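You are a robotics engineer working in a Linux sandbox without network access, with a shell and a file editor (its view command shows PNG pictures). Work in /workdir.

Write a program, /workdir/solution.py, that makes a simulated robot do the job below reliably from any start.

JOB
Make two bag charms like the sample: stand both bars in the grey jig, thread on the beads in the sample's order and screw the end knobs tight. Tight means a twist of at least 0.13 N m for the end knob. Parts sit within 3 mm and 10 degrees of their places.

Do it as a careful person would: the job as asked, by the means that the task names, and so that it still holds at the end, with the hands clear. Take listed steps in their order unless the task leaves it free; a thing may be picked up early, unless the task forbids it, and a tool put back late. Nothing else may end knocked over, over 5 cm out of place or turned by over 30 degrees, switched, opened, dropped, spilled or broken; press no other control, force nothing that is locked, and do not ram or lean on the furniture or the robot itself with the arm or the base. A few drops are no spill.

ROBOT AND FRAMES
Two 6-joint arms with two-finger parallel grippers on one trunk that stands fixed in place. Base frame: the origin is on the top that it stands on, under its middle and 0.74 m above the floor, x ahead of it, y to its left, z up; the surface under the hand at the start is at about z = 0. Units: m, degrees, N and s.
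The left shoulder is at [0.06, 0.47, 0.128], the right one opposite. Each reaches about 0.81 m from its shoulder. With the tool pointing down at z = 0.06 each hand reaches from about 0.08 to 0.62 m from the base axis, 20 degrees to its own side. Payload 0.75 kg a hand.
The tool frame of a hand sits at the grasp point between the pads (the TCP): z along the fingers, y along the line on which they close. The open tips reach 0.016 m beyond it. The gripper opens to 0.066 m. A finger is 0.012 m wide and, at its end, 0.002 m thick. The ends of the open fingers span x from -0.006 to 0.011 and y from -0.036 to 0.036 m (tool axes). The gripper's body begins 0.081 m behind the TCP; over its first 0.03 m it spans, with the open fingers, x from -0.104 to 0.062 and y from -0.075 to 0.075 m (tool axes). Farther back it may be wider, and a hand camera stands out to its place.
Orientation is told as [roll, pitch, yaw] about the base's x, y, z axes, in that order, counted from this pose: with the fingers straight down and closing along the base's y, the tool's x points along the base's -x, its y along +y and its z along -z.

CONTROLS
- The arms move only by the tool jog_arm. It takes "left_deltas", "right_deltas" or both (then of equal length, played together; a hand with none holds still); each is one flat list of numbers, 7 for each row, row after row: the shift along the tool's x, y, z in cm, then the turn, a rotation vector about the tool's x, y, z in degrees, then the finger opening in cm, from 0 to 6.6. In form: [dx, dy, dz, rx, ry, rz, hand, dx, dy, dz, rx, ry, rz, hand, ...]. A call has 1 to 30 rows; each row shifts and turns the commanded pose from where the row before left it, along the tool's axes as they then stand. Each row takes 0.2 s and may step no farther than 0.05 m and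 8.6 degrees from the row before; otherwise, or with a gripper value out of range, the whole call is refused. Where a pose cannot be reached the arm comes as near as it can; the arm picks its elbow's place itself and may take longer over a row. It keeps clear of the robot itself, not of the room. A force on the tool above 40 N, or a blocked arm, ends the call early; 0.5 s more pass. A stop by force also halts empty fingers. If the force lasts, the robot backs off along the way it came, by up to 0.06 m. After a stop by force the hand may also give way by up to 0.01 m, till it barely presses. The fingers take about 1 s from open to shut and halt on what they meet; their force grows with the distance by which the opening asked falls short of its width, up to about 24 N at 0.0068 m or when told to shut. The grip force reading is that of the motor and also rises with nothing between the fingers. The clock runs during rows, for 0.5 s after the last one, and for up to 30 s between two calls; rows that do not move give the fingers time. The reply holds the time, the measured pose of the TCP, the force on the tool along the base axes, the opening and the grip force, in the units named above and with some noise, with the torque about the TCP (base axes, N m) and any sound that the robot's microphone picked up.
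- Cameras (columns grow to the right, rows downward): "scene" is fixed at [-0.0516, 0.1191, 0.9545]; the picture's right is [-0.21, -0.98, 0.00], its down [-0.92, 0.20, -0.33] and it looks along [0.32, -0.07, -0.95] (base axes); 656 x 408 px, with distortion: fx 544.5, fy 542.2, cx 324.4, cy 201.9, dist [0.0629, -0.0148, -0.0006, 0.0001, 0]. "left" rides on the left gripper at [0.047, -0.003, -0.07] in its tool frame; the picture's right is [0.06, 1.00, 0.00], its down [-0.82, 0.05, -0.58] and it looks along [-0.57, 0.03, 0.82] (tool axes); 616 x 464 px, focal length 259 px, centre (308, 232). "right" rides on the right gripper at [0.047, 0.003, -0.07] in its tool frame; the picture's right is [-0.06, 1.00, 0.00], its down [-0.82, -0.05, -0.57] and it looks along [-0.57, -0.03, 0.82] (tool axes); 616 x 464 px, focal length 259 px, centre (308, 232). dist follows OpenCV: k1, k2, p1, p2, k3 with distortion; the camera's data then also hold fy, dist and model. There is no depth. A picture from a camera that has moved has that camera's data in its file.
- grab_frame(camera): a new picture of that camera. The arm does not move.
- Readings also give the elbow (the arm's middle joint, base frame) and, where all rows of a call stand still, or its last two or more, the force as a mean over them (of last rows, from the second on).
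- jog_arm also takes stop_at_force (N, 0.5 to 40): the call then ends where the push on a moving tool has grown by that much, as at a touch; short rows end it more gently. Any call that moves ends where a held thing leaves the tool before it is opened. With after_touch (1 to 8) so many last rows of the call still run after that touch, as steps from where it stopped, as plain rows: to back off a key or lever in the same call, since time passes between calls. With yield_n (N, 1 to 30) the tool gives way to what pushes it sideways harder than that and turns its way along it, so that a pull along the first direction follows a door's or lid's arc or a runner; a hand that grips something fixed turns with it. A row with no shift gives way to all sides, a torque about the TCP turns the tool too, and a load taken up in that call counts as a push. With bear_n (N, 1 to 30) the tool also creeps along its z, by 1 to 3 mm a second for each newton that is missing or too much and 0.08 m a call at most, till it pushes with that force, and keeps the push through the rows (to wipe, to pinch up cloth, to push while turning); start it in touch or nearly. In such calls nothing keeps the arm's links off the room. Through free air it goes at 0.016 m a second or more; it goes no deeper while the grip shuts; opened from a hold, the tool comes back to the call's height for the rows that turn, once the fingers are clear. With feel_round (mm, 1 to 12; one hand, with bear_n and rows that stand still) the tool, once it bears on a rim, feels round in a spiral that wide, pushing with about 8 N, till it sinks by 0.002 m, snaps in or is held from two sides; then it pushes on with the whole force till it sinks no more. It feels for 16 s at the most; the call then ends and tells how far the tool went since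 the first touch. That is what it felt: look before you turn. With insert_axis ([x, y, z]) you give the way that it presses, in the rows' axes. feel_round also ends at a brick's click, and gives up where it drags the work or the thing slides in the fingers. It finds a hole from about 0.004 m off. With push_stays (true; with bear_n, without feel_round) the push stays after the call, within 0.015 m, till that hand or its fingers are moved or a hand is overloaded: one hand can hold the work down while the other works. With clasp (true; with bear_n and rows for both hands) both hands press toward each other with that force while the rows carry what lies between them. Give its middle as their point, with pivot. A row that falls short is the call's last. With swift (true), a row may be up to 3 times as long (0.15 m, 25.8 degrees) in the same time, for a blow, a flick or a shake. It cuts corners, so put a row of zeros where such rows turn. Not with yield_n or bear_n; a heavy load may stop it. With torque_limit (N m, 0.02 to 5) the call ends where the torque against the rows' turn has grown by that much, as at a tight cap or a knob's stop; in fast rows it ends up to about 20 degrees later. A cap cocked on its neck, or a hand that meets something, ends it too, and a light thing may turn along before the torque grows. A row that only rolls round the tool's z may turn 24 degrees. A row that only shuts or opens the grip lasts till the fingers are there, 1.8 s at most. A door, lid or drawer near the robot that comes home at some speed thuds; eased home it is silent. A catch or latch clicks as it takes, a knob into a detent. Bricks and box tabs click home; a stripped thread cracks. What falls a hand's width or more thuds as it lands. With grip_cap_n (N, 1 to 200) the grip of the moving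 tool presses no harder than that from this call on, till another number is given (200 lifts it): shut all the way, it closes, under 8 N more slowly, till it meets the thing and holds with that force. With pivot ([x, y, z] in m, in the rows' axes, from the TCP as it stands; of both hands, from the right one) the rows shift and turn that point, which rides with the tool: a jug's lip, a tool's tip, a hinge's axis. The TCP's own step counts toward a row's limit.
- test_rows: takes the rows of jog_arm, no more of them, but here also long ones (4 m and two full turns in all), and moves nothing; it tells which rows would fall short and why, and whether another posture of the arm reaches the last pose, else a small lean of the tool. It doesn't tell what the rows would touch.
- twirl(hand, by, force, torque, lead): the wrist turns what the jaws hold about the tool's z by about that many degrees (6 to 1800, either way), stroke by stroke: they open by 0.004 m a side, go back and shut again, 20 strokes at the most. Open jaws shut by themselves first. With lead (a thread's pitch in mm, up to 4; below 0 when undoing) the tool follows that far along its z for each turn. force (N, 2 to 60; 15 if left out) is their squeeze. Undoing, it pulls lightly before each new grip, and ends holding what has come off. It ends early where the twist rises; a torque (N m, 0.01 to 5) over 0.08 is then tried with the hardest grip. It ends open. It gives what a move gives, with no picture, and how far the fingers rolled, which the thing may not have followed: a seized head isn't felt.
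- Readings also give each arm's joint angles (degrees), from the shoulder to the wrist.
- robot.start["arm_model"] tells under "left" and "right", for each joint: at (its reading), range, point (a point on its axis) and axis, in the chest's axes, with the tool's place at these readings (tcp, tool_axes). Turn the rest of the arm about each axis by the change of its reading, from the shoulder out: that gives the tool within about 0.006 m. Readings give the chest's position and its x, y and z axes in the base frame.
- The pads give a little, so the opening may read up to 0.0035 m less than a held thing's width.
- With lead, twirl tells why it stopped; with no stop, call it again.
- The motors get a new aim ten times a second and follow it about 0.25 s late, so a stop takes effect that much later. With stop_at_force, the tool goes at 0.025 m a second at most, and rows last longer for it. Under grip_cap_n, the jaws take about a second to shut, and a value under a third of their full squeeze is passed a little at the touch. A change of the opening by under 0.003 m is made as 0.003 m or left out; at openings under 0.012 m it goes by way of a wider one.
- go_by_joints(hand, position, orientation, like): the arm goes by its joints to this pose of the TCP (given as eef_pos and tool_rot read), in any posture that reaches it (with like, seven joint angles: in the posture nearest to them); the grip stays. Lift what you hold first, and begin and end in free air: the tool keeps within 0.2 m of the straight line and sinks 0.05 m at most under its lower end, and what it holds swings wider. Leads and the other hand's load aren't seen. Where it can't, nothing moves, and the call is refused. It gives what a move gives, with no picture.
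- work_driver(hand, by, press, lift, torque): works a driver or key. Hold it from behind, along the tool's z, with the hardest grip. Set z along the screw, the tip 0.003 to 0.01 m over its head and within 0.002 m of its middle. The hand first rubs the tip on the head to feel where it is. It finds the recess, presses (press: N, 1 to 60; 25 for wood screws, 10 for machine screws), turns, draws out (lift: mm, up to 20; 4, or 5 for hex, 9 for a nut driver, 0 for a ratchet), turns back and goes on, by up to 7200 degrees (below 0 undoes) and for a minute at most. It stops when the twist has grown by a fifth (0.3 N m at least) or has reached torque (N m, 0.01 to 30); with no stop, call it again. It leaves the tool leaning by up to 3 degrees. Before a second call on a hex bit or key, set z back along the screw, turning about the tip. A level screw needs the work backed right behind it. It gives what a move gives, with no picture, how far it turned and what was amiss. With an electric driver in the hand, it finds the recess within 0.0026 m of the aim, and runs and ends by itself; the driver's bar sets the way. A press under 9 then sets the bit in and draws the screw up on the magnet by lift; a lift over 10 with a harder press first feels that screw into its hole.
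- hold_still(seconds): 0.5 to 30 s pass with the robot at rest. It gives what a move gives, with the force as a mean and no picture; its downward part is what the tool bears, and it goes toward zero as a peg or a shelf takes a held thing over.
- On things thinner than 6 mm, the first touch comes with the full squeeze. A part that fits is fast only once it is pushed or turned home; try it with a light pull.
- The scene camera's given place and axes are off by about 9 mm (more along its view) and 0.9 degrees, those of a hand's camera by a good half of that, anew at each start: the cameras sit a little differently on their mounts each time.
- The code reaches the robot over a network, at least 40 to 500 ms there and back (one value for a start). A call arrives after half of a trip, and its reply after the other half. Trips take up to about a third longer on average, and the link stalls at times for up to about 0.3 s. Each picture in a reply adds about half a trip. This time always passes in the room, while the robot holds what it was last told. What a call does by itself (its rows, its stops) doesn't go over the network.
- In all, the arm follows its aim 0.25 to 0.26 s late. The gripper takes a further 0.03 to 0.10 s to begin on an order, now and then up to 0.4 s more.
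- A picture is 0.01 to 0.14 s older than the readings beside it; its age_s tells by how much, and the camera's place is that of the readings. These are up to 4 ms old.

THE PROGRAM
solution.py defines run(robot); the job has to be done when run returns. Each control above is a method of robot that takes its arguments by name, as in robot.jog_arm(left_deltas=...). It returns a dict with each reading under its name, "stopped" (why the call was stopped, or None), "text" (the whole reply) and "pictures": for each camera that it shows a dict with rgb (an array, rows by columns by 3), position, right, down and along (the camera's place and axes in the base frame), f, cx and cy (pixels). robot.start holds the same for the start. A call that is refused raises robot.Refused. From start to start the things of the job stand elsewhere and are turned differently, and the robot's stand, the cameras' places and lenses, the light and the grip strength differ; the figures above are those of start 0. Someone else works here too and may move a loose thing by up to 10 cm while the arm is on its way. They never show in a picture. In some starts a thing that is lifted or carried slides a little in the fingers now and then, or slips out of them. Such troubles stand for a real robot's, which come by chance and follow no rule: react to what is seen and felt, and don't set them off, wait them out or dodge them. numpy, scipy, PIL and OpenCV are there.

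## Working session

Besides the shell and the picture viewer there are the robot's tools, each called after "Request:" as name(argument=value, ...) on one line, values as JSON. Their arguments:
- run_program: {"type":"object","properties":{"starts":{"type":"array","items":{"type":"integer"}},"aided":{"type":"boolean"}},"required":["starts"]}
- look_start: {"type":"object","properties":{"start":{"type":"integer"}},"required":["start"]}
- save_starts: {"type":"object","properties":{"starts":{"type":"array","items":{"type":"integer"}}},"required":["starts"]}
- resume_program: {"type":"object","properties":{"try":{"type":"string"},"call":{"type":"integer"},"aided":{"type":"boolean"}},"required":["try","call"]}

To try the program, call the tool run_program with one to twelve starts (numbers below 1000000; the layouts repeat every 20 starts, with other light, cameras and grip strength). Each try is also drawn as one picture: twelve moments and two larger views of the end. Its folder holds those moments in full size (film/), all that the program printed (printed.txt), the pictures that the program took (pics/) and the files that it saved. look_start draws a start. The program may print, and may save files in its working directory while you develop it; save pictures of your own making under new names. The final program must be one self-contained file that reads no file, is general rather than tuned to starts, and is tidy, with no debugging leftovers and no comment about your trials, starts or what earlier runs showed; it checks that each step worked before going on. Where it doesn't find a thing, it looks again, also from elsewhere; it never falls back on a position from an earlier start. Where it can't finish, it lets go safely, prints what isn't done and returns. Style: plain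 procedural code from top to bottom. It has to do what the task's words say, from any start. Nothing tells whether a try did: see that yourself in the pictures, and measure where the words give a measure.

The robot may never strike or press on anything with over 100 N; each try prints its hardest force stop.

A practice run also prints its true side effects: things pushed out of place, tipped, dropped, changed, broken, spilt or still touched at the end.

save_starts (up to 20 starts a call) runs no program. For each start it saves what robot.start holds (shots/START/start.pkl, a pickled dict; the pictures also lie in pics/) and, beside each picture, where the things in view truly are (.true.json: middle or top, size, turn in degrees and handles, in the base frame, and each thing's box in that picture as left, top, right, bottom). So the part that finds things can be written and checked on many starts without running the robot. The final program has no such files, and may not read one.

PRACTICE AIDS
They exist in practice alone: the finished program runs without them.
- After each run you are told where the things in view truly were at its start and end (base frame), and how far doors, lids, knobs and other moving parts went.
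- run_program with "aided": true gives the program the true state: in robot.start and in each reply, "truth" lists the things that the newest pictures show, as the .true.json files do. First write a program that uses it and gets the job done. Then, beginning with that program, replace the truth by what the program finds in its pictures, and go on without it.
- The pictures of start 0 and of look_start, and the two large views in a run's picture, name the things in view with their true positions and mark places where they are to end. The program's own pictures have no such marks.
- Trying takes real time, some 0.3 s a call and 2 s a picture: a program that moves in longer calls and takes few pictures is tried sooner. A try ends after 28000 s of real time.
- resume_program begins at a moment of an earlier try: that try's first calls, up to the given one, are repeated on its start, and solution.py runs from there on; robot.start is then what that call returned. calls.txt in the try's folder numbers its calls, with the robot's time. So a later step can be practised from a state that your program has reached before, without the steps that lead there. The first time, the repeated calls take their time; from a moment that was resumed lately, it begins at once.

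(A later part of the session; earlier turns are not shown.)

```bash
cd /workdir && cat src/c_vision.py src/d_things.py
```

```text
# ---------------------------------------------------------------- measuring in pictures

def look(arm):
    return make_view(arm, arm.robot.grab_frame(camera=arm.name)["pictures"][arm.name])


def table_colour(rgb):
    colours = rgb[::4, ::4].reshape(-1, 3)
    grey = colours.mean(axis=1)
    bright = (grey > np.percentile(grey, 60)) & (colours.max(axis=1) <= max(250, np.percentile(colours, 70)))
    return np.median(colours[bright] / grey[bright, None], axis=0) * np.median(grey[bright])


def make_view(arm, picture):
    """A picture with its camera. Colours are scaled so that the table is white, with the value 1."""
    view = SimpleNamespace(arm=arm, focal=picture["f"], grip=arm.width)
    view.centre = np.array([picture["cx"], picture["cy"]]) - 0.5
    rgb = np.asarray(picture["rgb"], np.float32)
    if len(arm.whites) < 12:
        arm.whites.append(table_colour(rgb))
    view.rgb = cv2.GaussianBlur(rgb / np.median(arm.whites, axis=0), (0, 0), 0.7)
    view.grey = view.rgb.mean(axis=2)
    view.warmth = view.rgb[..., 0] - view.rgb[..., 2]
    joints = solve_joints(arm, told_camera(picture) @ inverse(arm.told_mount), arm.joints)
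    view.joints = arm.joints if joints is None else joints
    place_view(view)
    view.free = beside_fingers(view)
    return view


def beside_fingers(view):
    """A mask of the pixels that the fingers do not hide."""
    corners = np.array([[7.5, 0, 16], [7.5, 3, 16], [-6, 0, 16], [-6, 3, 16], [13, 3, -34], [15, 50, -34],
                        [-30, 5, -52], [0, 8, -75], [20, 60, -70]]) * MM + [0, view.grip / 2, 0]
    mask = np.ones(view.grey.shape, np.float32)
    for side in (-1, 1):
        pixels = project(view, apply(view.tool, corners * [1, side, 1]))
        cv2.fillConvexPoly(mask, cv2.convexHull(np.round(pixels).astype(np.int32)), 0)
    return cv2.erode(mask, np.ones((7, 7), np.uint8))


def place_view(view):
    view.tool = tool_pose(view.arm, view.joints)
    view.camera = view.tool @ view.arm.mount


def project(view, points):
    seen = apply(inverse(view.camera), points)
    return seen[..., :2] / np.maximum(seen[..., 2:], 1e-3) * view.focal + view.centre


def sight_lines(view, pixels):
    flat = (np.asarray(pixels, float) - view.centre) / view.focal
    return unit(np.concatenate([flat, np.ones(flat.shape[:-1] + (1,))], -1)) @ view.camera[:3, :3].T


def on_level(view, pixels, height):
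    """The points at this height that the pixels show."""
    lines = sight_lines(view, pixels)
    return view.camera[:3, 3] + lines * (height - view.camera[2, 3]) / np.minimum(lines[..., 2:], -1e-3)


def sample(image, pixels):
    pixels = np.asarray(pixels, np.float32)
    rows = pixels.reshape(-1, pixels.shape[-2], 2)
    values = cv2.remap(image, rows, None, cv2.INTER_LINEAR, borderMode=cv2.BORDER_REPLICATE)
    return values.reshape(pixels.shape[:-1] + image.shape[2:])


def in_picture(view, pixels, margin=0):
    size = np.array(view.rgb.shape[1::-1]) - 1
    return np.all((pixels >= margin) & (pixels <= size - margin), axis=-1)


def find_edges(image, pixels, normals, reach, least, share):
    """Going along each normal, the offset of the first edge with at least this share of the strongest."""
    steps = np.arange(-reach - 1, reach + 1.1, 0.5)
    lines = pixels[:, None] + normals[:, None] * steps[:, None]
    along = normals[:, None, ::-1] * [-1, 1]
    profile = np.mean([sample(image, lines + along * k) for k in (-1, 0, 1)], axis=0)
    change = profile[:, 2:] - profile[:, :-2]
    slope = np.linalg.norm(change, axis=2) if image.ndim == 3 else -change
    inner = slope[:, 1:-1]
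    peak = (inner >= slope[:, :-2]) & (inner > slope[:, 2:])
    peak &= inner > np.maximum(share * inner.max(axis=1, keepdims=True), least)
    rows, at = np.arange(len(pixels)), peak.argmax(axis=1) + 1
    before, top, after = slope[rows, at - 1], slope[rows, at], slope[rows, at + 1]
    fraction = (before - after) / np.minimum(before - 2 * top + after, -1e-6)
    return steps[at + 1] + 0.25 * np.clip(fraction, -1, 1), peak.any(axis=1)


def fit_outline(view, image, outline, guess, spread, reaches, least, share, in_hand=False):
    """Move a thing from its guessed pose until its outline lies on the edges in the image.

    outline(eye) gives points of the outline and directions that lead out of it, both in the thing's
    own frame, for an eye at that place. spread tells how far the guess may be off, along and about
    the thing's own axes.
    """
    frame = guess
    prior = np.diag(1 / np.square(spread))
    for reach in reaches:
        points, outward = outline(apply(inverse(frame), view.camera[:3, 3]))
        pixels = project(view, apply(frame, points))
        normals = edge_normals(view, frame, points, outward)
        shown = in_picture(view, pixels, reach + 2)
        if not in_hand:
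            shown &= sample(view.free, pixels) > 0.99
        offsets, found = find_edges(image, pixels, normals, reach, least, share)
        found &= shown
        edges = pixels + normals * offsets[:, None]
        for _ in range(4):
            misses = np.sum((edges - project(view, apply(frame, points))) * normals, axis=1)
            weights = found / (1 + np.square(misses / max(0.4, reach / 5))) ** 2 / max(0.5, reach / 3) ** 2
            slopes = outline_slopes(view, frame, points, normals)
            knowledge = slopes.T @ (slopes * weights[:, None])
            pull = slopes.T @ (weights * misses) + prior @ difference(frame, guess)
            frame = frame @ nudge(np.linalg.solve(knowledge + prior, pull))
    good = found & (np.abs(misses) < 0.7)
    return SimpleNamespace(pose=frame, knowledge=knowledge, good=good, shown=shown,
                           score=good.sum() / max(shown.sum(), 1), pixels=pixels, edges=edges)


def best_shift(view, outline, frame, shifts):
    """The frame moved by the shift that lays most of the outline on edges, and how well it does so."""
    points, outward = outline(apply(inverse(frame), view.camera[:3, 3]))
    normals = 1.2 * edge_normals(view, frame, points, outward)
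    pixels = project(view, apply(frame, points) + shifts[:, None])
    change = np.linalg.norm(sample(view.rgb, pixels + normals) - sample(view.rgb, pixels - normals), axis=2)
    scores = np.mean(change / (change + 0.06), axis=1)
    return shifted(frame, shifts[scores.argmax()]), scores.max()


def edge_normals(view, frame, points, outward):
    """The picture's normals to an outline whose outward directions stand square to the sight lines."""
    seen = inverse(view.camera) @ frame
    return unit((outward @ seen[:3, :3].T)[:, :2])


def outline_slopes(view, frame, points, normals):
    """How far each point moves along its normal in the picture when the thing is nudged."""
    seen = inverse(view.camera) @ frame
    at = apply(seen, points)
    gradient = np.c_[normals, -np.sum(normals * at[:, :2], axis=1) / at[:, 2]] * view.focal / at[:, 2:]
    gradient = gradient @ seen[:3, :3]
    return np.c_[gradient, np.cross(points, gradient)]


def straight_edge(eye, start, end, inside, step):
    """Outline points along a straight edge of a face; inside is any point of that face."""
    start, end = np.asarray(start, float), np.asarray(end, float)
    count = max(2, int(np.linalg.norm(end - start) / step))
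    points = start + np.outer((np.arange(count) + 1) / (count + 1), end - start)
    outward = unit(np.cross(end - start, start - eye))
    outward *= np.sign(outward @ (start - inside))
    return points, np.tile(outward, (count, 1))


def rectangle(eye, middle, size, step, hole=False):
    corners = [middle + np.array([x * size[0], y * size[1], 0]) / 2
               for x, y in ((1, 1), (-1, 1), (-1, -1), (1, -1))]
    points, outward = joined(straight_edge(eye, corners[k - 1], corners[k], middle, step) for k in range(4))
    return points, -outward if hole else outward


def round_outline(eye, profile, count=40):
    """The outline of a turned body about the z axis; its profile lists radii and heights."""
    across = unit(np.cross(eye, [0, 1e-3, 1]))
    angles = (np.arange(count) + 0.5) * 2 * np.pi / count
    outward = np.outer(np.cos(angles), across) + np.outer(np.sin(angles), unit(np.cross(eye, across)))
    for _ in range(3):
        sideways = np.linalg.norm(outward[:, :2], axis=1, keepdims=True)
        radius, height = profile[np.argmax(np.c_[sideways, outward[:, 2]] @ profile.T, axis=1)].T
        points = np.c_[unit(outward[:, :2]) * radius[:, None], height]
        lines = unit(points - eye)
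        outward = unit(outward - lines * np.sum(outward * lines, axis=1, keepdims=True))
    return points, outward


def circle(eye, radius, height, count=16):
    angles = np.arange(count) * 2 * np.pi / count
    spokes = np.c_[np.cos(angles), np.sin(angles), np.zeros(count)]
    points = spokes * radius + UP * height
    outward = unit(np.cross(np.cross(UP, spokes), points - eye))
    return points, outward * np.sign(np.sum(outward * spokes, axis=1, keepdims=True))


def joined(outlines):
    return tuple(np.vstack(part) for part in zip(*outlines))


# ---------------------------------------------------------------- the jig, the holder and the sample

def warm_mask(view):
    return view.warmth > 0.2 * (view.rgb[..., 0] + view.rgb[..., 2]) + 0.03


def block_guesses(view, mask, size):
    """A pose for each patch of the mask that is about as large as a block of this size.

    A block's frame lies in the middle of its top.
    """
    mask = cv2.morphologyEx(mask.astype(np.uint8), cv2.MORPH_OPEN, np.ones((5, 5), np.uint8))
    guesses = []
    for contour in cv2.findContours(mask, cv2.RETR_EXTERNAL, cv2.CHAIN_APPROX_NONE)[0]:
        points = on_level(view, contour[:, 0], 0.7 * size[2])[:, :2]
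        middle, sides, angle = cv2.minAreaRect((points / MM).astype(np.float32))
        short, long = np.sort(sides) * MM / np.sort(size[:2])
        near = np.linalg.norm(np.array(middle) * MM - view.camera[:2, 3]) < 0.45
        if near and 0.6 < short < 2 and 0.7 < long < 1.6:
            guesses += [flat_pose(*np.array(middle) * MM, (angle + turn) * DEG, size[2]) for turn in (0, 90)]
    return guesses


def fit_jig(view, guess, spread, reaches, slots=SLOT_PLACES):
    def outline(eye):
        holes = [rectangle(eye, np.array([x, 0, 0]), SLOT_SIZE, 2.4 * MM, hole=True) for x in slots]
        return joined([rectangle(eye, np.zeros(3), JIG_SIZE, 3.5 * MM)] + holes)
    return fit_outline(view, np.dstack([view.warmth, 0.2 * view.grey]), outline, guess, spread, reaches, 0.008, 0.5)


def find_jig(view, spread, slots=SLOT_PLACES):
    """Find the jig anywhere in the picture by its bluish tint."""
    tint = cv2.GaussianBlur(view.warmth / (view.grey + 0.05), (0, 0), 1.5)
    fits = [fit_jig(view, guess @ nudge([0, 0, 0, roll * spread[3], 0, 0]), spread, (14, 8, 5, 3, 2, 2), slots)
            for limit in (-0.035, -0.06)
            for guess in block_guesses(view, (tint < limit) & (view.grey > 0.25), JIG_SIZE)
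            for roll in (0, -1.5, 1.5)]
    best = max(fits, key=lambda fit: fit.good.sum(), default=None)
    return best if best is not None and best.score > 0.7 and best.good.mean() > 0.55 else None


def fit_block(view, size, guess, spread, reaches):
    def outline(eye):
        return rectangle(eye, np.zeros(3), size, 3 * MM)
    return fit_outline(view, view.warmth, outline, guess, spread, reaches, 0.02, 0.5)


def wooden_blocks(view, size):
    """Fits of a block of this size to each patch of wood in the picture, the best first."""
    spread = np.array([10 * MM, 10 * MM, 1.5 * MM, 0.5 * DEG, 0.5 * DEG, 20 * DEG])
    fits = [fit_block(view, size, guess, spread, (12, 8, 5, 3, 2))
            for guess in block_guesses(view, warm_mask(view), size)]
    return sorted((fit for fit in fits if fit.shown.mean() > 0.85), key=lambda fit: -fit.score)


def find_holder(view):
    fits = wooden_blocks(view, HOLDER_SIZE)
    return level(fits[0].pose, HOLDER_SIZE[2]) if fits and fits[0].score > 0.72 else None


def find_sample(view):
    """The frame of the sample's foot, with x towards its dark back plate."""
    for fit in wooden_blocks(view, SAMPLE_SIZE):
        for turn in (0, np.pi):
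            frame = level(fit.pose, SAMPLE_SIZE[2]) @ flat_pose(0, 0, turn)
            face = [[PLATE_PLACE, y * MM, z * MM] for y in (-28, -20, 20, 28) for z in range(15, 110, 10)]
            pixels = project(view, apply(frame, face))
            dark = (sample(view.grey, pixels) < 0.55) & (np.abs(sample(view.warmth, pixels)) < 0.08)
            if fit.score > 0.5 and dark.mean() > 0.8:
                return frame
    return None


# ---------------------------------------------------------------- bars

def bar_shows(view, slot, lowest):
    """Whether the picture shows a bar upright in this slot, from this height up."""
    heights = np.linspace(lowest, BAR_HEIGHT - 3 * MM, 12)
    side = unit(np.cross(slot[:3, 3] - view.camera[:3, 3], UP))
    pixels = project(view, apply(slot, np.outer(heights, UP))[:, None] + np.outer(np.arange(-2, 3) * 0.7 * MM, side))
    golden = looks_like(sample(view.rgb, pixels), "knob", 25).any(axis=1)
    return golden.mean() > 0.6


def goldness(view):
    red, green, blue = np.moveaxis(view.rgb, -1, 0)
    return np.clip((np.minimum(red, 1.3 * green) - blue) / (red + blue + 0.1) / 0.3, 0, 1)


def tip_outline(eye):
    """The outline of a bar's threaded end, whose frame lies at the very tip."""
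    end = np.array([[SHAFT_RADIUS, -30 * MM], [SHAFT_RADIUS, -2 * MM], [0.9 * MM, 0]])
    points, outward = round_outline(eye, end, 24)
    cap = points[:, 2] > -3 * MM
    sides = np.outer(np.tile([-1, 1], 5), unit(np.cross(eye, UP)))
    flanks = sides * SHAFT_RADIUS - np.outer(np.repeat(np.arange(3, 8), 2) * MM, UP)
    return np.vstack([points[cap], flanks]), np.vstack([outward[cap], sides])


def tip_shift(view, tip, shifts):
    """The one of these shifts by which the picture shows a bar's tip beside this point; zero if it shows none."""
    points, outward = tip_outline(view.camera[:3, 3] - tip)
    normals = 1.2 * edge_normals(view, pose(tip), points, outward)
    pixels = project(view, tip + points + shifts[:, None])
    image = goldness(view)
    scores = np.mean(sample(image, pixels - normals) - sample(image, pixels + normals), axis=1)
    say('  tip %.2f' % scores.max(), shifts[scores.argmax()] / MM)  # dev
    return shifts[scores.argmax()] * (scores.max() > 0.46)


# ---------------------------------------------------------------- beads and knobs

def hue_of(colours):
    red, green, blue = np.moveaxis(colours, -1, 0)
    return np.degrees(np.arctan2(np.sqrt(3) * (green - blue), 2 * red - green - blue))


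def coloured(colours):
    return np.ptp(colours, axis=-1) > 0.25 * colours.max(axis=-1) + 0.04


def looks_like(colours, kind, tolerance=14):
    if kind == "white":
        return ~coloured(colours)
    return coloured(colours) & (np.abs(wrap((hue_of(colours) - KINDS[kind][3]) * DEG)) < tolerance * DEG)


def kind_of(colour):
    """The kind of coloured thing whose hue is nearest to that of this colour."""
    return min((kind for kind in KINDS if kind != "white"),
               key=lambda kind: abs(wrap((hue_of(colour) - KINDS[kind][3]) * DEG)))


def read_stack(view, foot, count):
    """The kinds of so many beads that lie on one another from this point up, and how sure the least sure is."""
    found, sure = [], 1.0
    for _ in range(count):
        shares = {kind: side_share(view, foot, kind) for kind in BEADS}
        found.append(max(shares, key=shares.get))
        sure = min(sure, shares[found[-1]])
        foot = foot + UP * KINDS[found[-1]][1]
    return found, min(sure, 2 * side_share(view, foot + UP * 2 * MM, "knob"))


def side_share(view, foot, kind):
    """How much of the near side of a thing that stands on this point has the colour of its kind."""
    radius, height = KINDS[kind][:2]
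    sight = unit(foot + UP * height / 2 - view.camera[:3, 3])
    side = unit(np.cross(sight, UP))
    points = [foot + UP * height / 2 + radius * (down * np.cross(sight, side) + across * side)
              for down in (0.4, 0.55, 0.7) for across in (-0.4, -0.2, 0, 0.2, 0.4)]
    colours = sample(view.rgb, project(view, points))
    return np.mean(looks_like(colours, kind) & (colours.mean(axis=1) > (0.3 if kind == "white" else 0)))


def round_patches(view, mask):
    """The roundish patches of a mask that are about as large as a bead or a knob."""
    found = []
    for contour in cv2.findContours(mask.astype(np.uint8), cv2.RETR_EXTERNAL, cv2.CHAIN_APPROX_NONE)[0]:
        hull = cv2.convexHull(contour)
        moments = cv2.moments(hull)
        if moments["m00"] < 25 or cv2.contourArea(contour) < 0.6 * moments["m00"]:
            continue
        pixel = np.array([moments["m10"], moments["m01"]]) / moments["m00"]
        distance = np.linalg.norm(on_level(view, pixel, 10 * MM) - view.camera[:3, 3])
        radii = np.linalg.norm(sight_lines(view, hull[:, 0]) - sight_lines(view, pixel), axis=1) * distance
        whole = np.all(in_picture(view, hull[:, 0], 1)) and sample(view.free, hull[:, 0]).min() > 0
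        if whole and distance < 0.5 and 5.5 * MM < radii.max() < 13.5 * MM and radii.min() > 0.45 * radii.max():
            inside = np.argwhere(cv2.fillConvexPoly(np.zeros(mask.shape, np.uint8), hull, 1))
            around = sample(view.rgb, pixel + (hull[:, 0] - pixel) * 1.6)
            found.append(SimpleNamespace(pixel=pixel, colours=view.rgb[inside[:, 0], inside[:, 1]],
                                         around=np.median(around, axis=0)))
    return found


def things_in(view):
    """The beads and knobs that the picture shows, each with its kind and its pose."""
    ground = cv2.resize(cv2.medianBlur(np.uint8(np.clip(view.grey[::4, ::4], 0, 1) * 255), 25), view.grey.shape[::-1])
    bright = (view.grey > ground / 255 * 1.6) & (view.grey > 0.45)
    found = []
    for patch in round_patches(view, coloured(view.rgb) | bright):
        tinted = patch.colours[coloured(patch.colours)]
        kind = kind_of(np.median(tinted, axis=0)) if len(tinted) > 0.2 * len(patch.colours) else "white"
        on_tray = patch.around.mean() < 0.58
        if kind in ("yellow", "knob"):
            kind = "yellow" if hue_of(np.median(tinted, axis=0)) > (40 if on_tray else 45) else "knob"
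        if not coloured(patch.around) and (on_tray or kind != "white"):
            floor = TRAY_FLOOR if on_tray and kind != "knob" else 0.0
            height = floor + KINDS[kind][1] / 2
            found.append(SimpleNamespace(kind=kind, height=height, pose=pose(on_level(view, patch.pixel, height))))
    return found


def profile_of(kind):
    """Radii and heights along the side of a round thing, whose frame lies in its middle."""
    radius, height, end, _ = KINDS[kind]
    if kind == "knob":
        return KNOB_PROFILE
    if height < 1.3 * radius:
        rounding = radius - end
        return np.array([[end, -height / 2], [radius, rounding - height / 2],
                         [radius, height / 2 - rounding], [end, height / 2]])
    shares = np.linspace(-1, 1, 15)
    return np.c_[np.sqrt(radius ** 2 - (radius ** 2 - end ** 2) * shares ** 2), shares * height / 2]


def outline_of(kind, bore=True):
    profile = profile_of(kind)

    def outline(eye):
        parts = [round_outline(eye, profile)]
        if bore and kind != "knob" and abs(unit(eye)[2]) > 0.55:
            parts.append(circle(eye, BORE_RADIUS, np.sign(eye[2]) * (profile[-1, 1] - COUNTERSINK)))
        return joined(parts)
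    return outline


def fit_round(view, kind, guess, shifts, spread, bore=True):
    """Fit a bead or a knob, starting from the best of these shifts; colour tells how much of it has its colour."""
    outline = outline_of(kind, bore)
    start, strength = best_shift(view, outline, guess, shifts)
    fit = fit_outline(view, view.rgb, outline, start, spread, (2.5, 2, 1.5), 0.012, 0.6, in_hand=True)
    middle = project(view, fit.pose[:3, 3])
    inner = middle + (fit.pixels[:40] - middle) * np.array([0.55, 0.8])[:, None, None]
    fit.colour = looks_like(sample(view.rgb, inner), kind).mean()
    fit.strength = strength
    return fit


def grid(first, first_reach, second, second_reach, step=0.6 * MM):
    """Shifts along two directions."""
    return np.array([first * a + second * b for a in np.arange(-first_reach, first_reach + step / 2, step)
                     for b in np.arange(-second_reach, second_reach + step / 2, step)])
```

```bash
cd /workdir && cat src/e_calib.py src/f_room.py
```

```text
# ---------------------------------------------------------------- looking around

def camera_on(arm, point, axes, distance, sight=(-0.25, 0, 0.97)):
    """The tool's pose from which its camera sees the point well clear of the fingers."""
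    return pose(point - axes @ (unit(np.array(sight)) * distance + arm.mount[:3, 3]), axes)


def look_from_above(arm, place):
    """A picture of this place on the table, taken from above everything that stands on it."""
    point = np.array([place[0], place[1], 0.0])
    outward = heading(point - arm.points[1])
    for lean in np.arange(-10, 50, 5) * DEG:
        for distance in np.arange(0.26, 0.45, 0.02):
            goal = camera_on(arm, point, tool_axes(outward, lean), distance)
            if lowest_point(goal, hand_boxes(OPEN)) > SKY:
                break
        if joints_for(arm, goal) is not None:
            travel(arm, goal)
            break
    return look(arm)


def search(arm, finder, near):
    """Look at the places round the given one, the nearest first. Gives what the finder finds, or None."""
    places = [np.array([x, y]) for x in (0.12, 0.26, 0.4) for y in arm.side * np.array([-0.05, 0.1, 0.26])]
    for place in [near[:2]] + sorted(places, key=lambda place: np.linalg.norm(place - near[:2])):
        found = finder(look_from_above(arm, place))
        if found is not None:
            return found
    return None


def locate(arm, finder, near, what):
    found = search(arm, finder, near)
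    if found is None:
        raise Trouble(f"{what} is not to be seen")
    return found


# ---------------------------------------------------------------- calibrating an arm

def calibration_poses(arm, jig, count, generator):
    """Poses that show the jig and differ as much as they can."""
    outward = heading(jig[:3, 3] - arm.points[1])
    poses, angles = [], []
    while len(poses) < 60:
        tilt = rotation(UP * outward) @ (generator.uniform([-22, -40, 0], [22, 25, 0]) * DEG)
        axes = rotation(tilt) @ tool_axes(outward + generator.uniform(-100, 100) * DEG)
        sight = [generator.uniform(-0.3, -0.1), generator.uniform(-0.3, 0.3), 1]
        goal = camera_on(arm, jig[:3, 3], axes, generator.uniform(0.2, 0.36), sight)
        steep = (axes @ unit(np.array(sight)))[2] < -np.cos(42 * DEG)
        if steep and goal[0, 3] > 0.13 and lowest_point(goal, hand_boxes(OPEN)) > SKY:
            joints = joints_for(arm, goal)
            if joints is not None and joints[2] > 25 * DEG:
                poses.append(goal)
                angles.append(joints * [2, 2, 1.5, 1.5, 1.5, 0.6])
    angles = np.array(angles)
    chosen = [int(np.argmax(angles[:, 5]))]
    while len(chosen) < count:
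        chosen.append(int(np.linalg.norm(angles[:, None] - angles[chosen], axis=2).min(axis=1).argmax()))
    chosen.sort(key=lambda k: angles[k, 5])
    return [poses[k] for k in chosen]


def sighting(view, fit):
    """What one picture tells: where the jig lies before the camera, and how much each number weighs."""
    doubt = np.linalg.inv(fit.knowledge + np.eye(6)) + np.diag(np.square([0.25 * MM] * 3 + [0.1 * DEG] * 3))
    return SimpleNamespace(view=view, seen=inverse(view.camera) @ fit.pose,
                           weights=np.linalg.cholesky(np.linalg.inv(doubt)).T)


def sighting_miss(arm, item, jig):
    found = tool_pose(arm, item.view.joints) @ arm.mount @ item.seen
    return item.weights @ difference(found, jig if found[:3, 0] @ jig[:3, 0] > 0 else jig @ flat_pose(0, 0, np.pi))


def fit_arm(arm, sightings, jig, jig_doubt):
    """Find the errors of the joints, the camera's mount and the arm's foot that explain all sightings."""
    spread = np.r_[np.radians([3, 1, 1, 5, 2, 2]), [5 * MM] * 3, [0.6 * DEG] * 3, [5 * MM] * 3, [0.4 * DEG] * 3,
                   jig_doubt, jig_doubt, 8 * jig_doubt]

    def adopt(numbers):
        errors = numbers * spread
        arm.offsets, arm.mount, arm.base = errors[:6], arm.told_mount @ nudge(errors[6:12]), nudge(errors[12:18])
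        return jig @ flat_pose(*errors[18:])

    def misses(numbers):
        moved = adopt(numbers)
        each = [sighting_miss(arm, item, moved) for item in sightings]
        return np.concatenate([miss / (1 + miss @ miss / 25) ** 0.3 for miss in each] + [numbers])

    jig = adopt(least_squares(misses, np.zeros(21), method="lm").x)
    for item in sightings:
        place_view(item.view)
    return jig


def calibrate(arm, jig=None):
    """Learn where the hand and its camera truly are by looking at the jig from many sides."""
    rough = np.array([0.03, 0.03, 0.02, 4 * DEG, 4 * DEG, 0.1])
    close = np.array([2 * MM] * 3 + [0.7 * DEG] * 3)
    generator = np.random.default_rng(0)
    for attempt in range(3):
        seen = locate(arm, lambda view: find_jig(view, rough), WORK_MIDDLE if jig is None else jig[:3, 3], "the jig")
        seen = level(seen.pose, JIG_SIZE[2])
        known = jig is not None and np.linalg.norm(seen[:3, 3] - jig[:3, 3]) < 0.06 and attempt == 0
        views = []
        for goal in calibration_poses(arm, seen, 10, generator):
            travel(arm, goal)
            views.append(look(arm))
        fits = [(view, find_jig(view, rough)) for view in views]
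        sightings = [sighting(view, fit) for view, fit in fits if fit is not None]
        if len(sightings) < 6:
            continue
        found = fit_arm(arm, sightings, jig if known else seen, 0.3 * MM if known else 50 * MM)
        fits = [(view, fit_jig(view, found, close, (3, 2, 2))) for view in views]
        sightings = [sighting(view, fit) for view, fit in fits if fit.score > 0.7]
        if len(sightings) >= 8:
            return fit_arm(arm, sightings, found, 0.3 * MM if known else 50 * MM), views
    raise Trouble(f"the {arm.name} arm cannot be calibrated")


# ---------------------------------------------------------------- what stands where

def update_room(job):
    """Put everything that the hands must keep clear of into the room."""
    room = job.room
    room.clear()
    room["fixed"] = job.fixed
    room["sample stand"] = np.vstack([block_points(job.sample, SAMPLE_SIZE),
                                      block_points(job.sample, PLATE_SIZE, (PLATE_PLACE, 0))])
    room["sample"] = post_points(apply(job.sample, SAMPLE_STACK), 10 * MM, 0.13)
    room["jig"] = block_points(job.jig, JIG_SIZE)
    room["holder"] = block_points(job.holder, HOLDER_SIZE)
    for k in range(2):
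        if job.in_holder[k]:
            room["waiting", k] = post_points(holder_slot(job, k)[:3, 3], 2 * MM, HOLDER_SIZE[2] + BAR_HEIGHT)
        if job.charms[k].standing:
            room["charm", k] = post_points(jig_slot(job, k)[:3, 3], 9 * MM, JIG_SIZE[2] + BAR_HEIGHT + 7 * MM)
    for thing in job.loose:
        room[id(thing)] = post_points(thing.pose[:3, 3], 8 * MM, thing.pose[2, 3] + 7 * MM)


def holder_slot(job, k):
    return job.holder @ pose([HOLDER_PLACES[k], 0, 0])


def jig_slot(job, k):
    return job.jig @ pose([SLOT_PLACES[k], 0, 0])


def open_slots(job):
    return [place for place, charm in zip(SLOT_PLACES, job.charms) if not charm.standing]


def other_woodwork(views, known):
    """Points in the air that lie on wood in every picture that shows them, apart from the known things."""
    spans = np.arange(-0.05, 0.62, 0.012), np.arange(-0.56, 0.1, 0.012), np.arange(0.03, 0.175, 0.02)
    points = np.stack(np.meshgrid(*spans), axis=-1).reshape(-1, 3)
    wooden, bare = np.zeros(len(points)), np.zeros(len(points))
    for view in views:
        pixels = project(view, points)
        sight = unit(points - view.camera[:3, 3])
        shown = in_picture(view, pixels) & (sight[:, 2] < -0.45) & (sight @ view.camera[:3, 2] > 0)
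        columns, rows = np.round(pixels[shown]).astype(int).T
        wood = cv2.dilate(np.uint8(view.warmth > 0.12), np.ones((5, 5), np.uint8))[rows, columns]
        wooden[shown] += view.free[rows, columns] * wood
        bare[shown] += view.free[rows, columns] * (1 - wood)
    solid = ((wooden >= 2) & (bare <= 0.2 * wooden)).reshape(len(spans[1]), len(spans[0]), -1)
    pieces = ndimage.label(np.logical_and.accumulate(solid, axis=2), np.ones((3, 3, 3)))[0].ravel()
    points = points[(pieces > 0) & (np.bincount(pieces)[pieces] > 8)]
    return points[np.linalg.norm(points[:, None, :2] - np.array(known)[:, :2], axis=2).min(axis=1) > 0.085]


def note_things(job, view):
    """Replace what is known of the beads and knobs in this picture's field by what it shows."""
    eye = view.camera[:3, 3]
    taken = obstacles(job.room, "jig", "sample stand", *map(id, job.loose))

    def plainly_seen(thing):
        place = thing.pose[:3, 3]
        pixel = project(view, place)
        beside = np.linalg.norm(np.cross(taken - eye, unit(place - eye)), axis=1)
        return (in_picture(view, pixel, 15) and sample(view.free, pixel + circle(eye, 10.0, 0)[0][:, :2]).min() > 0
                and unit(place - eye)[2] < -0.7 and beside[taken[:, 2] > 0.015].min() > 9 * MM)

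    seen = [thing for thing in things_in(view) if plainly_seen(thing)]
    job.loose = seen + [thing for thing in job.loose if not plainly_seen(thing)
                        and all(np.linalg.norm(thing.pose[:3, 3] - new.pose[:3, 3]) > 15 * MM for new in seen)]
    update_room(job)


def forget(job, thing):
    job.loose = [other for other in job.loose if other is not thing]
    update_room(job)


def read_sample(job):
    """Look at the sample from the front and name its beads from the bottom up."""
    arm = job.right
    foot = apply(job.sample, SAMPLE_STACK)
    arm.grip = OPEN
    for side in (0, 25 * DEG, -25 * DEG, 45 * DEG, -45 * DEG):
        options = []
        for lean in np.radians([0, 10, 20, 30]):
            for slant in np.radians([45, 52, 60]):
                for distance in (0.15, 0.18, 0.22):
                    axes = tool_axes(heading(job.sample[:3, 0]) + side, lean)
                    sight = [-np.sin(slant - lean), 0, np.cos(slant - lean)]
                    options.append(SimpleNamespace(poses=[camera_on(arm, foot + UP * 0.03, axes, distance, sight)],
                                                   cost=abs(slant - 55 * DEG) * 3 + distance * 10 - lean))
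        option = choose(arm, options, OPEN + 0.02)
        if option is None:
            continue
        travel(arm, option.poses[0])
        view = look(arm)
        order, sure = max((read_stack(view, foot + UP * rise * MM, BEADS_ON_A_BAR) for rise in (0, -1.5, 1.5, -3, 3)),
                          key=lambda reading: reading[1])
        say('sample', order, sure)  # dev
        if sure > 0.7:
            return order
    raise Trouble("the beads of the sample cannot be made out")


def survey(job):
    """Calibrate the right arm, and find the things that stand up from the table."""
    arm = job.right
    job.jig, views = calibrate(arm)
    show_cal(arm)  # dev

    def remembering(finder):
        def find(view):
            views.append(view)
            return finder(view)
        return find

    def first_seen(finder, place):
        seen = [frame for frame in map(finder, views) if frame is not None]
        return seen[-1][:3, 3] if seen else np.array(place)

    job.holder = locate(arm, remembering(find_holder), first_seen(find_holder, [0.25, -0.17, 0]), "the bar holder")
    job.sample = locate(arm, remembering(find_sample), first_seen(find_sample, [0.42, -0.05, 0]), "the sample")
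    views += [look_from_above(arm, np.array([x, -0.3])) for x in (0.36, 0.18)]
    wood = other_woodwork(views, [job.holder[:3, 3], job.sample[:3, 3]])
    job.fixed = np.vstack([wood, post_points(np.zeros(3), 0.03, 0.5), post_points(np.zeros(3), 0.055, 0.08)])
    update_room(job)
    for view in views:
        note_things(job, view)
    say('wood', len(wood), show_loose(job))  # dev
    arm.room_floor = 0.02


def jig_in_place(job, view):
    """Measure the jig from close by. Its height is known, so what the picture says of it corrects the arm."""
    spread = np.array([4 * MM, 4 * MM, 1.5 * MM, 0.25 * DEG, 0.25 * DEG, 2 * DEG])
    fit = fit_jig(view, job.jig, spread, (8, 5, 3, 2, 2), open_slots(job))
    say('  jig %.2f n%d' % (fit.score, fit.good.sum()), difference(job.jig, fit.pose) * ([1000] * 3 + [57.3] * 3))  # dev
    if fit.score < 0.6 or fit.good.sum() < 20:
        return False
    view.arm.base = shifted(view.arm.base, UP * (JIG_SIZE[2] - fit.pose[2, 3]))
    place_view(view)
    job.jig = level(fit.pose, JIG_SIZE[2])
    update_room(job)
    return True


def facing_like(frame, earlier):
    """A block's frame, turned by half a turn if that is nearer to how it stood."""
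    return frame if frame[:3, 0] @ earlier[:3, 0] > 0 else frame @ flat_pose(0, 0, np.pi)


def find_jig_again(job, arm):
    spread = np.array([10 * MM, 10 * MM, 2 * MM, 0.5 * DEG, 0.5 * DEG, 10 * DEG])
    fit = locate(arm, lambda view: find_jig(view, spread, open_slots(job)), job.jig[:3, 3], "the jig")
    job.jig = facing_like(level(fit.pose, JIG_SIZE[2]), job.jig)
    update_room(job)
```

```bash
cd /workdir && cat src/g_bars.py src/h_pick.py; cat dev/hooks.py
```

```text
# ---------------------------------------------------------------- standing the bars

def turn_from_outward(arm, frame):
    return abs(wrap(heading(frame[:3, 1]) - np.pi / 2 - heading(frame[:3, 3] - arm.points[1])))


def find_holder_again(job, arm):
    job.holder = facing_like(locate(arm, find_holder, job.holder[:3, 3], "the bar holder"), job.holder)
    update_room(job)


def take_bar(job, arm):
    """Draw a bar out of the holder. Gives its pose in the tool's frame."""
    if not any(job.in_holder):
        job.in_holder = [True, True]
    picks = []
    for k in np.flatnonzero(job.in_holder):
        options = []
        for turn in (0, np.pi):
            for cost, height in ((0, BAR_GRIP), (2, BAR_GRIP + 14 * MM)):
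                grasp = holder_slot(job, k) @ pose([0, 0, height], tool_axes(turn))
                options.append(SimpleNamespace(cost=cost + 0.2 * turn_from_outward(arm, grasp), poses=[grasp],
                                               k=k, turn=turn, height=height))
        picks.append(choose(arm, options, 24 * MM, ("waiting", k), "holder"))
    pick = cheapest(picks)
    if pick is None:
        raise Trouble("there is no bar in the holder within reach")

    def over_bar(rise):
        return holder_slot(job, pick.k) @ pose([0, 0, pick.height + rise], tool_axes(pick.turn))

    arm.grip = 24 * MM
    travel(arm, over_bar(120 * MM - pick.height))
    spread = np.array([4 * MM, 4 * MM, 1.5 * MM, 0.25 * DEG, 0.25 * DEG, 5 * DEG])
    for rise in (22 * MM, 5 * MM):
        view = look(arm)
        fit = fit_block(view, HOLDER_SIZE, job.holder, spread, (8, 5, 3, 2))
        say('holder %.2f' % fit.score, difference(job.holder, fit.pose) * ([1000] * 3 + [57.3] * 3), bar_shows(view, holder_slot(job, pick.k), 15 * MM))  # dev
        if fit.score < 0.7:
            find_holder_again(job, arm)
            raise Trouble("the bar holder has moved")
        job.holder = level(fit.pose, fit.pose[2, 3])
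        move(arm, over_bar(rise))
    move(arm, over_bar(0))
    settle(arm, over_bar(0), 1.2 * MM, 4)
    rep(arm, over_bar(0), 'bar grasp')  # dev
    set_grip(arm, 0)
    if not 1.2 * MM < arm.width < 6 * MM:
        job.in_holder[pick.k] = bar_shows(view, holder_slot(job, pick.k), 15 * MM)
        raise Trouble("the fingers have not closed on a bar")
    held = inverse(tool_pose(arm)) @ holder_slot(job, pick.k)
    held[1, 3] = 0
    arm.holding, arm.source = "bar", tool_pose(arm)
    job.in_holder[pick.k] = False
    update_room(job)
    lower(arm, over_bar, (8 * MM, 20 * MM, 50 * MM))
    return held


def measure_held_bar(view, held):
    """The pose of the bar in the tool's frame, lower than before if its tip shows that it has slid."""
    shifts = grid(UP, 22 * MM, view.tool[:3, 1], 1.5 * MM, 0.3 * MM) - UP * 15 * MM
    slide = -tip_shift(view, apply(view.tool @ held, UP * BAR_HEIGHT), shifts)[2]
    return held @ pose(-UP * slide) if slide > 3 * MM else held


def stand_bar(job, arm, held):
    """Put the held bar into a free slot of the jig."""
    for _ in range(6):
        options = []
        for k in range(2):
            for turn in (0, np.pi):
                goal = jig_slot(job, k) @ flat_pose(0, 0, turn) @ inverse(held)
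                cost = 0.2 * turn_from_outward(arm, goal) + 3 * (1 - np.linalg.norm(goal[:3, 3] - arm.points[1]))
                if not job.charms[k].standing:
                    options.append(SimpleNamespace(cost=cost, poses=[goal, shifted(goal, UP * 0.06)], k=k, turn=turn))
        put = choose(arm, options, 24 * MM, "jig")
        if put is None:
            raise Trouble("the jig's slot is out of reach")

        def over_slot(rise):
            return jig_slot(job, put.k) @ flat_pose(0, 0, put.turn, rise) @ inverse(held)

        travel(arm, over_slot(60 * MM), 45 * MM)
        view = look(arm)
        held = measure_held_bar(view, held)
        if not jig_in_place(job, view):
            find_jig_again(job, arm)
            continue
        lower(arm, over_slot, (35 * MM, 26 * MM))
        jig_in_place(job, look(arm))
        if seat_bar(arm, over_slot):
            break
        lift(arm, 25 * MM)
    else:
        raise Trouble("a bar does not go into its slot")
    relax(arm)
    set_grip(arm, 24 * MM)
    move(arm, over_slot(10 * MM))
    lift(arm, 0.14 - tool_pose(arm)[2, 3])
    charm = job.charms[put.k]
    charm.standing = True
    view = look(arm)
    jig_in_place(job, view)
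    charm.standing = bar_shows(view, jig_slot(job, put.k), 15 * MM)
    update_room(job)
    if not charm.standing:
        raise Trouble("a bar does not stand in the jig")


def seat_bar(arm, over_slot):
    """Lower the bar's tab into the slot, feeling round for it if it lands on the rim. Tells whether it is in."""
    try:
        lower(arm, over_slot, np.array([22, 19, 17, 14, 11]) * MM)
        rep(arm, over_slot(11 * MM), ' in')  # dev
        if miss_of(arm, over_slot(0))[2] > 13.5 * MM:
            send_rows(arm, [np.zeros(6)] * 3, bear_n=4, feel_round=3)
            arm.lead = np.zeros(6)
        else:
            lower(arm, over_slot, (5 * MM, -1 * MM))
    except Dropped:
        return True
    rep(arm, over_slot(0), 'bar in')  # dev
    return miss_of(arm, over_slot(0))[2] < 7 * MM


def move_bar(job):
    arm = bring_out(job, job.right)
    stand_bar(job, arm, take_bar(job, arm))


# ---------------------------------------------------------------- taking a bead or a knob

def grasp_of(thing, yaw, lean):
    """The tool's pose at which the pads hold the thing by its middle, with their lowest corner off the floor."""
    over = min(KINDS[thing.kind][1] / 2 - 2.6 * MM, 5 * MM)
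    slope, side = np.tan(max(abs(lean), 1e-6)), np.copysign(1, lean)
    inside = (min(over / slope, PAD_WIDTH / np.cos(lean) - over * slope) - over * slope) / 2
    corner = thing.pose[:3, 3] - rotation(UP * yaw) @ [side * inside, 0, over]
    return pose(corner, tool_axes(yaw, lean)) @ pose([-side * PAD_WIDTH / 2, 0, -FINGERTIP])


def opening_for(kind):
    return 2 * KINDS[kind][0] + 12 * MM


def grasp_plan(arm, thing, leans):
    """The best way for this arm to take the thing with one of these leans, or None."""
    options = []
    for lean, cost in leans.items():
        for yaw, off in yaws_from(arm, thing.pose[:3, 3]):
            grasp = grasp_of(thing, yaw, lean)
            options.append(SimpleNamespace(cost=cost + 0.3 * off, poses=[grasp, shifted(grasp, UP * 0.04)],
                                           arm=arm, thing=thing, yaw=yaw, lean=lean))
    return choose(arm, options, opening_for(thing.kind), id(thing))


def measure_thing(view, thing, reach, sights):
    """Measure a thing that lies within this reach of where it was seen, and tell whether it does.

    Its height comes from where this line of sight crosses the earlier ones.
    """
    spread = np.r_[3 * MM, 3 * MM, 2 * MM, [0.01 * DEG] * 3]
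    fit = fit_round(view, thing.kind, thing.pose, grid(np.eye(3)[0], reach, np.eye(3)[1], reach), spread)
    say('  ', thing.kind, 'fit %.2f c%.2f s%.2f' % (fit.score, fit.colour, fit.strength), (fit.pose[:3, 3] - thing.pose[:3, 3]) / MM, truth_of(view, thing))  # dev
    if fit.score < 0.3 or fit.colour < 0.4 or fit.strength < 0.42:
        return False
    eye = view.camera[:3, 3]
    line = unit(fit.pose[:3, 3] - eye)
    sights.append((np.eye(3) - np.outer(line, line), eye))
    weights = sights[:1] + [(across / len(sights[1:]), start) for across, start in sights[1:]]
    weights.append((np.diag([0, 0, 0.02]), UP * thing.height))
    crossing = np.linalg.solve(sum(across for across, _ in weights), sum(across @ start for across, start in weights))
    height = np.clip(crossing[2], thing.height - 7 * MM, thing.height + 7 * MM)
    thing.pose = pose(eye + line * (height - eye[2]) / line[2], thing.pose[:3, :3])
    say('      dz %.1f size dz %.1f' % ((height - thing.height) / MM, (fit.pose[2, 3] - thing.height) / MM))  # dev
    return True


def pick_up(job, plan):
    """Take a bead or a knob as planned. Gives its pose in the tool's frame, or None if it is not there."""
    arm, thing, sights = plan.arm, plan.thing, []

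    def over_thing(rise):
        return shifted(grasp_of(thing, plan.yaw, plan.lean), UP * rise)

    arm.grip = opening_for(thing.kind)
    shifts = np.array([[38, 0, 50], [45, 0, 85], [0, 45, 50], [0, -45, 50], [20, 0, 45], [0, 0, 45]]) * MM
    first = choose(arm, [SimpleNamespace(cost=cost, poses=[over_thing(0) @ pose(-shift)])
                         for cost, shift in enumerate(shifts)], arm.grip)
    travel(arm, over_thing(40 * MM) if first is None else first.poses[0])
    if not measure_thing(look(arm), thing, 12 * MM, sights):
        return None
    move(arm, over_thing(32 * MM), over_thing(16 * MM))
    for tolerance in np.array([0, 1.7, 2, 2.5, 3]) * MM:
        view = look(arm)
        if not measure_thing(view, thing, 5 * MM, sights):
            break
        rep(arm, over_thing(0), ' grasp')  # dev
        if np.abs(miss_of(arm, over_thing(0))).max() < tolerance:
            return close_on(job, arm, view, plan)
        lower(arm, over_thing, [0] if tolerance else [5 * MM, 0])
    lift(arm, 40 * MM)
    return None


def close_on(job, arm, view, plan):
    """Grip the thing between the open fingers and lift it. Gives its pose in the tool's frame."""
    held = inverse(view.tool) @ pose(plan.thing.pose[:3, 3], rotation(UP * plan.yaw))
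    held[1, 3] = 0
    set_grip(arm, 0)
    arm.holding, arm.source = plan.thing.kind, view.tool
    forget(job, plan.thing)
    lift(arm, 35 * MM)
    return measure_held(look(arm), held)


def measure_held(view, held):
    """The pose of the held bead or knob in the tool's frame, as the picture shows it.

    The picture tells the line of sight to the thing well and its distance badly. So the thing is put on that
    line, at the nearest point; if that is far off, at the point that a slide up or down would lead to.
    """
    kind, guess = view.arm.holding, view.tool @ held
    shifts = grid(UP, 9 * MM, view.tool[:3, 1], 1.5 * MM, 0.3 * MM)
    fit = fit_round(view, kind, guess, shifts, np.r_[2 * MM, 1 * MM, 2 * MM, np.array([0.01, 3, 0.01]) * DEG])
    if fit.score < 0.4:
        say('  held ?? %.2f' % fit.score)  # dev
        return held
    sight, change = unit(fit.pose[:3, 3] - view.camera[:3, 3]), fit.pose[:3, 3] - guess[:3, 3]
    slid = abs(np.cross(change, sight) @ view.tool[:3, 1]) > 1.6 * MM
    weighted = sight * [1, 1, 0.06 if slid else 1]
    change = change - sight * (change @ weighted) / (sight @ weighted)
    say('  held%s %.2f c%.2f s%.2f w %.1f' % (' SLID' * int(slid), fit.score, fit.colour, fit.strength, view.grip / MM), held[:3, 3] / MM, guess[:3, :3].T @ change / MM, 'fit', difference(view.tool @ held, fit.pose)[[0, 1, 2, 4]] * [1000, 1000, 1000, 57.3], truth_in_hand(view, kind))  # dev
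    return pose(apply(inverse(view.tool), guess[:3, 3] + change), held[:3, :3])


def fetch(job, k, kind):
    """Take a thing of this kind with an arm that can bring it to this bar. Gives its pose in the tool's frame."""
    arms = [job.right, job.left] if kind == "knob" else [job.left, job.right]
    near = np.array([0.28, arms[0].side * 0.2, 0])

    def best_plan():
        things = [thing for thing in job.loose if thing.kind == kind]
        for arm in arms if things else []:
            leans = leans_at_bar(job, arm, k, kind)
            plan = cheapest(grasp_plan(arm, thing, leans) for thing in things)
            if plan is not None:
                return plan
        return None

    def plan_after(view):
        note_things(job, view)
        return best_plan()

    plan = best_plan()
    for _ in range(6):
        for arm in arms:
            if plan is None:
                bring_out(job, arm)
                arm.grip = OPEN
                plan = search(arm, plan_after, near)
        if plan is None:
            raise Trouble(f"no {kind} part is to be seen within reach")
        bring_out(job, plan.arm)
        held = pick_up(job, plan)
        if held is not None:
            return held
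        say('NOT PICKED', kind)  # dev
        forget(job, plan.thing)
        near, plan = plan.thing.pose[:3, 3], None
    raise Trouble(f"a {kind} part cannot be picked up")


# ================================================================ development hooks
import pickle, time, traceback, inspect
np.set_printoptions(suppress=True, precision=2, linewidth=220)
DEV = SimpleNamespace(views=[], calls=0, t=0.0, truth={}, log=[], start=None)
class Proxy:
    def __init__(s, robot): s.r = robot; s.start = robot.start; s.Refused = robot.Refused; DEV.aided = 'truth' in robot.start
    def __getattr__(s, name):
        def call(**kw):
            reply = getattr(s.r, name)(**kw); DEV.calls += 1
            DEV.t = reply.get('time_s', DEV.t); DEV.reply = reply
            if reply.get('stopped'): log('   [call %d stopped: %s]' % (DEV.calls, reply['stopped'][:150]))
            if odd(reply): log('   [call %d %s]' % (DEV.calls, odd(reply)))
            return reply
        return call
def arm_state(arm): return {k: (list(v) if k == 'whites' else v) for k, v in vars(arm).items() if k not in ('robot', 'room')}
_make_view = make_view
def make_view(arm, picture):
    view = _make_view(arm, picture)
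    tag = '/'.join(f.function for f in reversed(inspect.stack(0)[2:6]) if f.function not in ('run', 'dev_run', '<module>', 'job_run', 'look'))
    p = {k: picture[k] for k in ('position', 'right', 'down', 'along', 'f', 'cx', 'cy')}
    p['png'] = cv2.imencode('.jpg' if False else '.png', np.asarray(picture['rgb']), [cv2.IMWRITE_PNG_COMPRESSION, 1])[1]
    view.index = len(DEV.views); DEV.views.append(1)
    with open('views.pk', 'ab') as f: pickle.dump(dict(picture=p, arm=arm_state(arm), tag=tag, call=DEV.calls, t=DEV.t, truth=DEV.reply.get('truth'), job=job_state()), f)
    return view
def log(line): open('log.txt', 'a').write(line + '\n'); DEV.log.append(line)
def say(*a): log('[%d %.0fs v%d] ' % (DEV.calls, DEV.t, len(DEV.views) - 1) + ' '.join(map(str, a)))
def summary():
    odd = [l for l in DEV.log if any(w in l for w in ('MISSED', 'DROPPED', 'TROUBLE', 'NOT PICKED', 'SLID', 'heard'))]
    for l in odd[:5]: print(l[:70])
    print(len(odd), 'events;', [l[l.index('turned'):] for l in DEV.log if 'TIGHTENED' in l])
def show_cal(arm):
    m = difference(arm.told_mount, arm.mount); b = difference(np.eye(4), arm.base)
    say(arm.name, 'dq', arm.offsets / DEG, 'cam', m[:3] / MM, m[3:] / DEG, 'base', b[:3] / MM, b[3:] / DEG)
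def truth(robot, name): return [t for t in robot.start['truth'] if t['name'] == name]
def rep(arm, goal, tag):
    t = tool_pose(arm); d = goal[:3,:3].T @ miss_of(arm, goal); m = miss_of(arm, goal); y = goal[:3, 1]; x = np.cross(y, UP)
    say(tag, 'miss out/side/up', np.array([m @ x, m @ y, m[2]]) / MM, 'rot', (difference(goal, t)[3:] / DEG).round(1), 'Fz', arm.force[2], 'w %.1f' % (arm.width / MM))
def extra(reply):
    return ' | '.join(l for l in reply['text'].split('\n') if not l.startswith(('left_', 'right_', 'chest', 'time_s')))
def true_things(kind):
    return [t for t in DEV.reply.get('truth') or [] if t['name'].split()[-1] != 'jig' and 'holder' not in t['name'] and kind in t['name'].split()]
def truth_of(view, thing):
    T = true_things(thing.kind)
    if not T: return ''
    t = min(T, key=lambda t: np.linalg.norm(np.array(t['centre']) - thing.pose[:3, 3]))
    return 'true %s tilt %s' % ([round(c * 1000) for c in t['centre']], t['tilt'])
def truth_in_hand(view, kind):
    T = true_things(kind)
    if not T: return ''
    t = min(T, key=lambda t: np.linalg.norm(np.array(t['centre']) - view.tool[:3, 3]))
    return 'true-tool %s tilt %s' % (np.round((np.array(t['centre']) - view.tool[:3, 3]) * 1000), t['tilt'])
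def show_loose(job): return ' '.join('%s(%.0f,%.0f,%.0f)' % (t.kind, *t.pose[:3, 3] / MM) for t in job.loose)
def job_state():
    j = getattr(DEV, 'job', None)
    return None if j is None else {k: v for k, v in vars(j).items() if k not in ('left', 'right', 'room', 'working')} | {'working_name': j.working.name}
def restore(robot, run, index):
    with open('/workdir/runs/' + run + '/views.pk', 'rb') as f: R = [pickle.load(f) for _ in range(index + 1)]
    job = SimpleNamespace(room={}, **R[-1]['job'])
    if not hasattr(job, 'fixed'): job.fixed = post_points(np.zeros(3), 0.03, 0.5)
    for name in ('left', 'right'):
        state = [r['arm'] for r in R if r['arm']['name'] == name]
        arm = SimpleNamespace(robot=robot, room=job.room, **state[-1]) if state else None
        if arm: take_readings(arm, robot.start); arm.holding = getattr(arm, 'holding', None)
        setattr(job, name, arm)
    job.working = getattr(job, getattr(job, 'working_name', 'right')); DEV.job = job; update_room(job)
    return job

def odd(r): return ' '.join(l for l in r['text'].split('\n') if l.startswith('heard'))
def knob_truth(arm):
    if not DEV.aided: return ''
    T = arm.robot.r.grab_frame(camera='right').get('truth') or []; DEV.calls += 1
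    return ' '.join('z%d y%d t%s' % (round(t['centre'][2] * 1000), t['yaw'], t['tilt']) for t in T if 'knob' in t['name'] and np.linalg.norm(t['centre'] - tool_pose(arm)[:3, 3]) < 0.04)
def dev_drop(arm):
    if not DEV.aided: return
    T = arm.robot.r.grab_frame(camera='scene').get('truth') or []; DEV.calls += 1
    say('  lying:', [(t['name'], t['centre'], t['tilt']) for t in T if t['tilt'] > 10])
```

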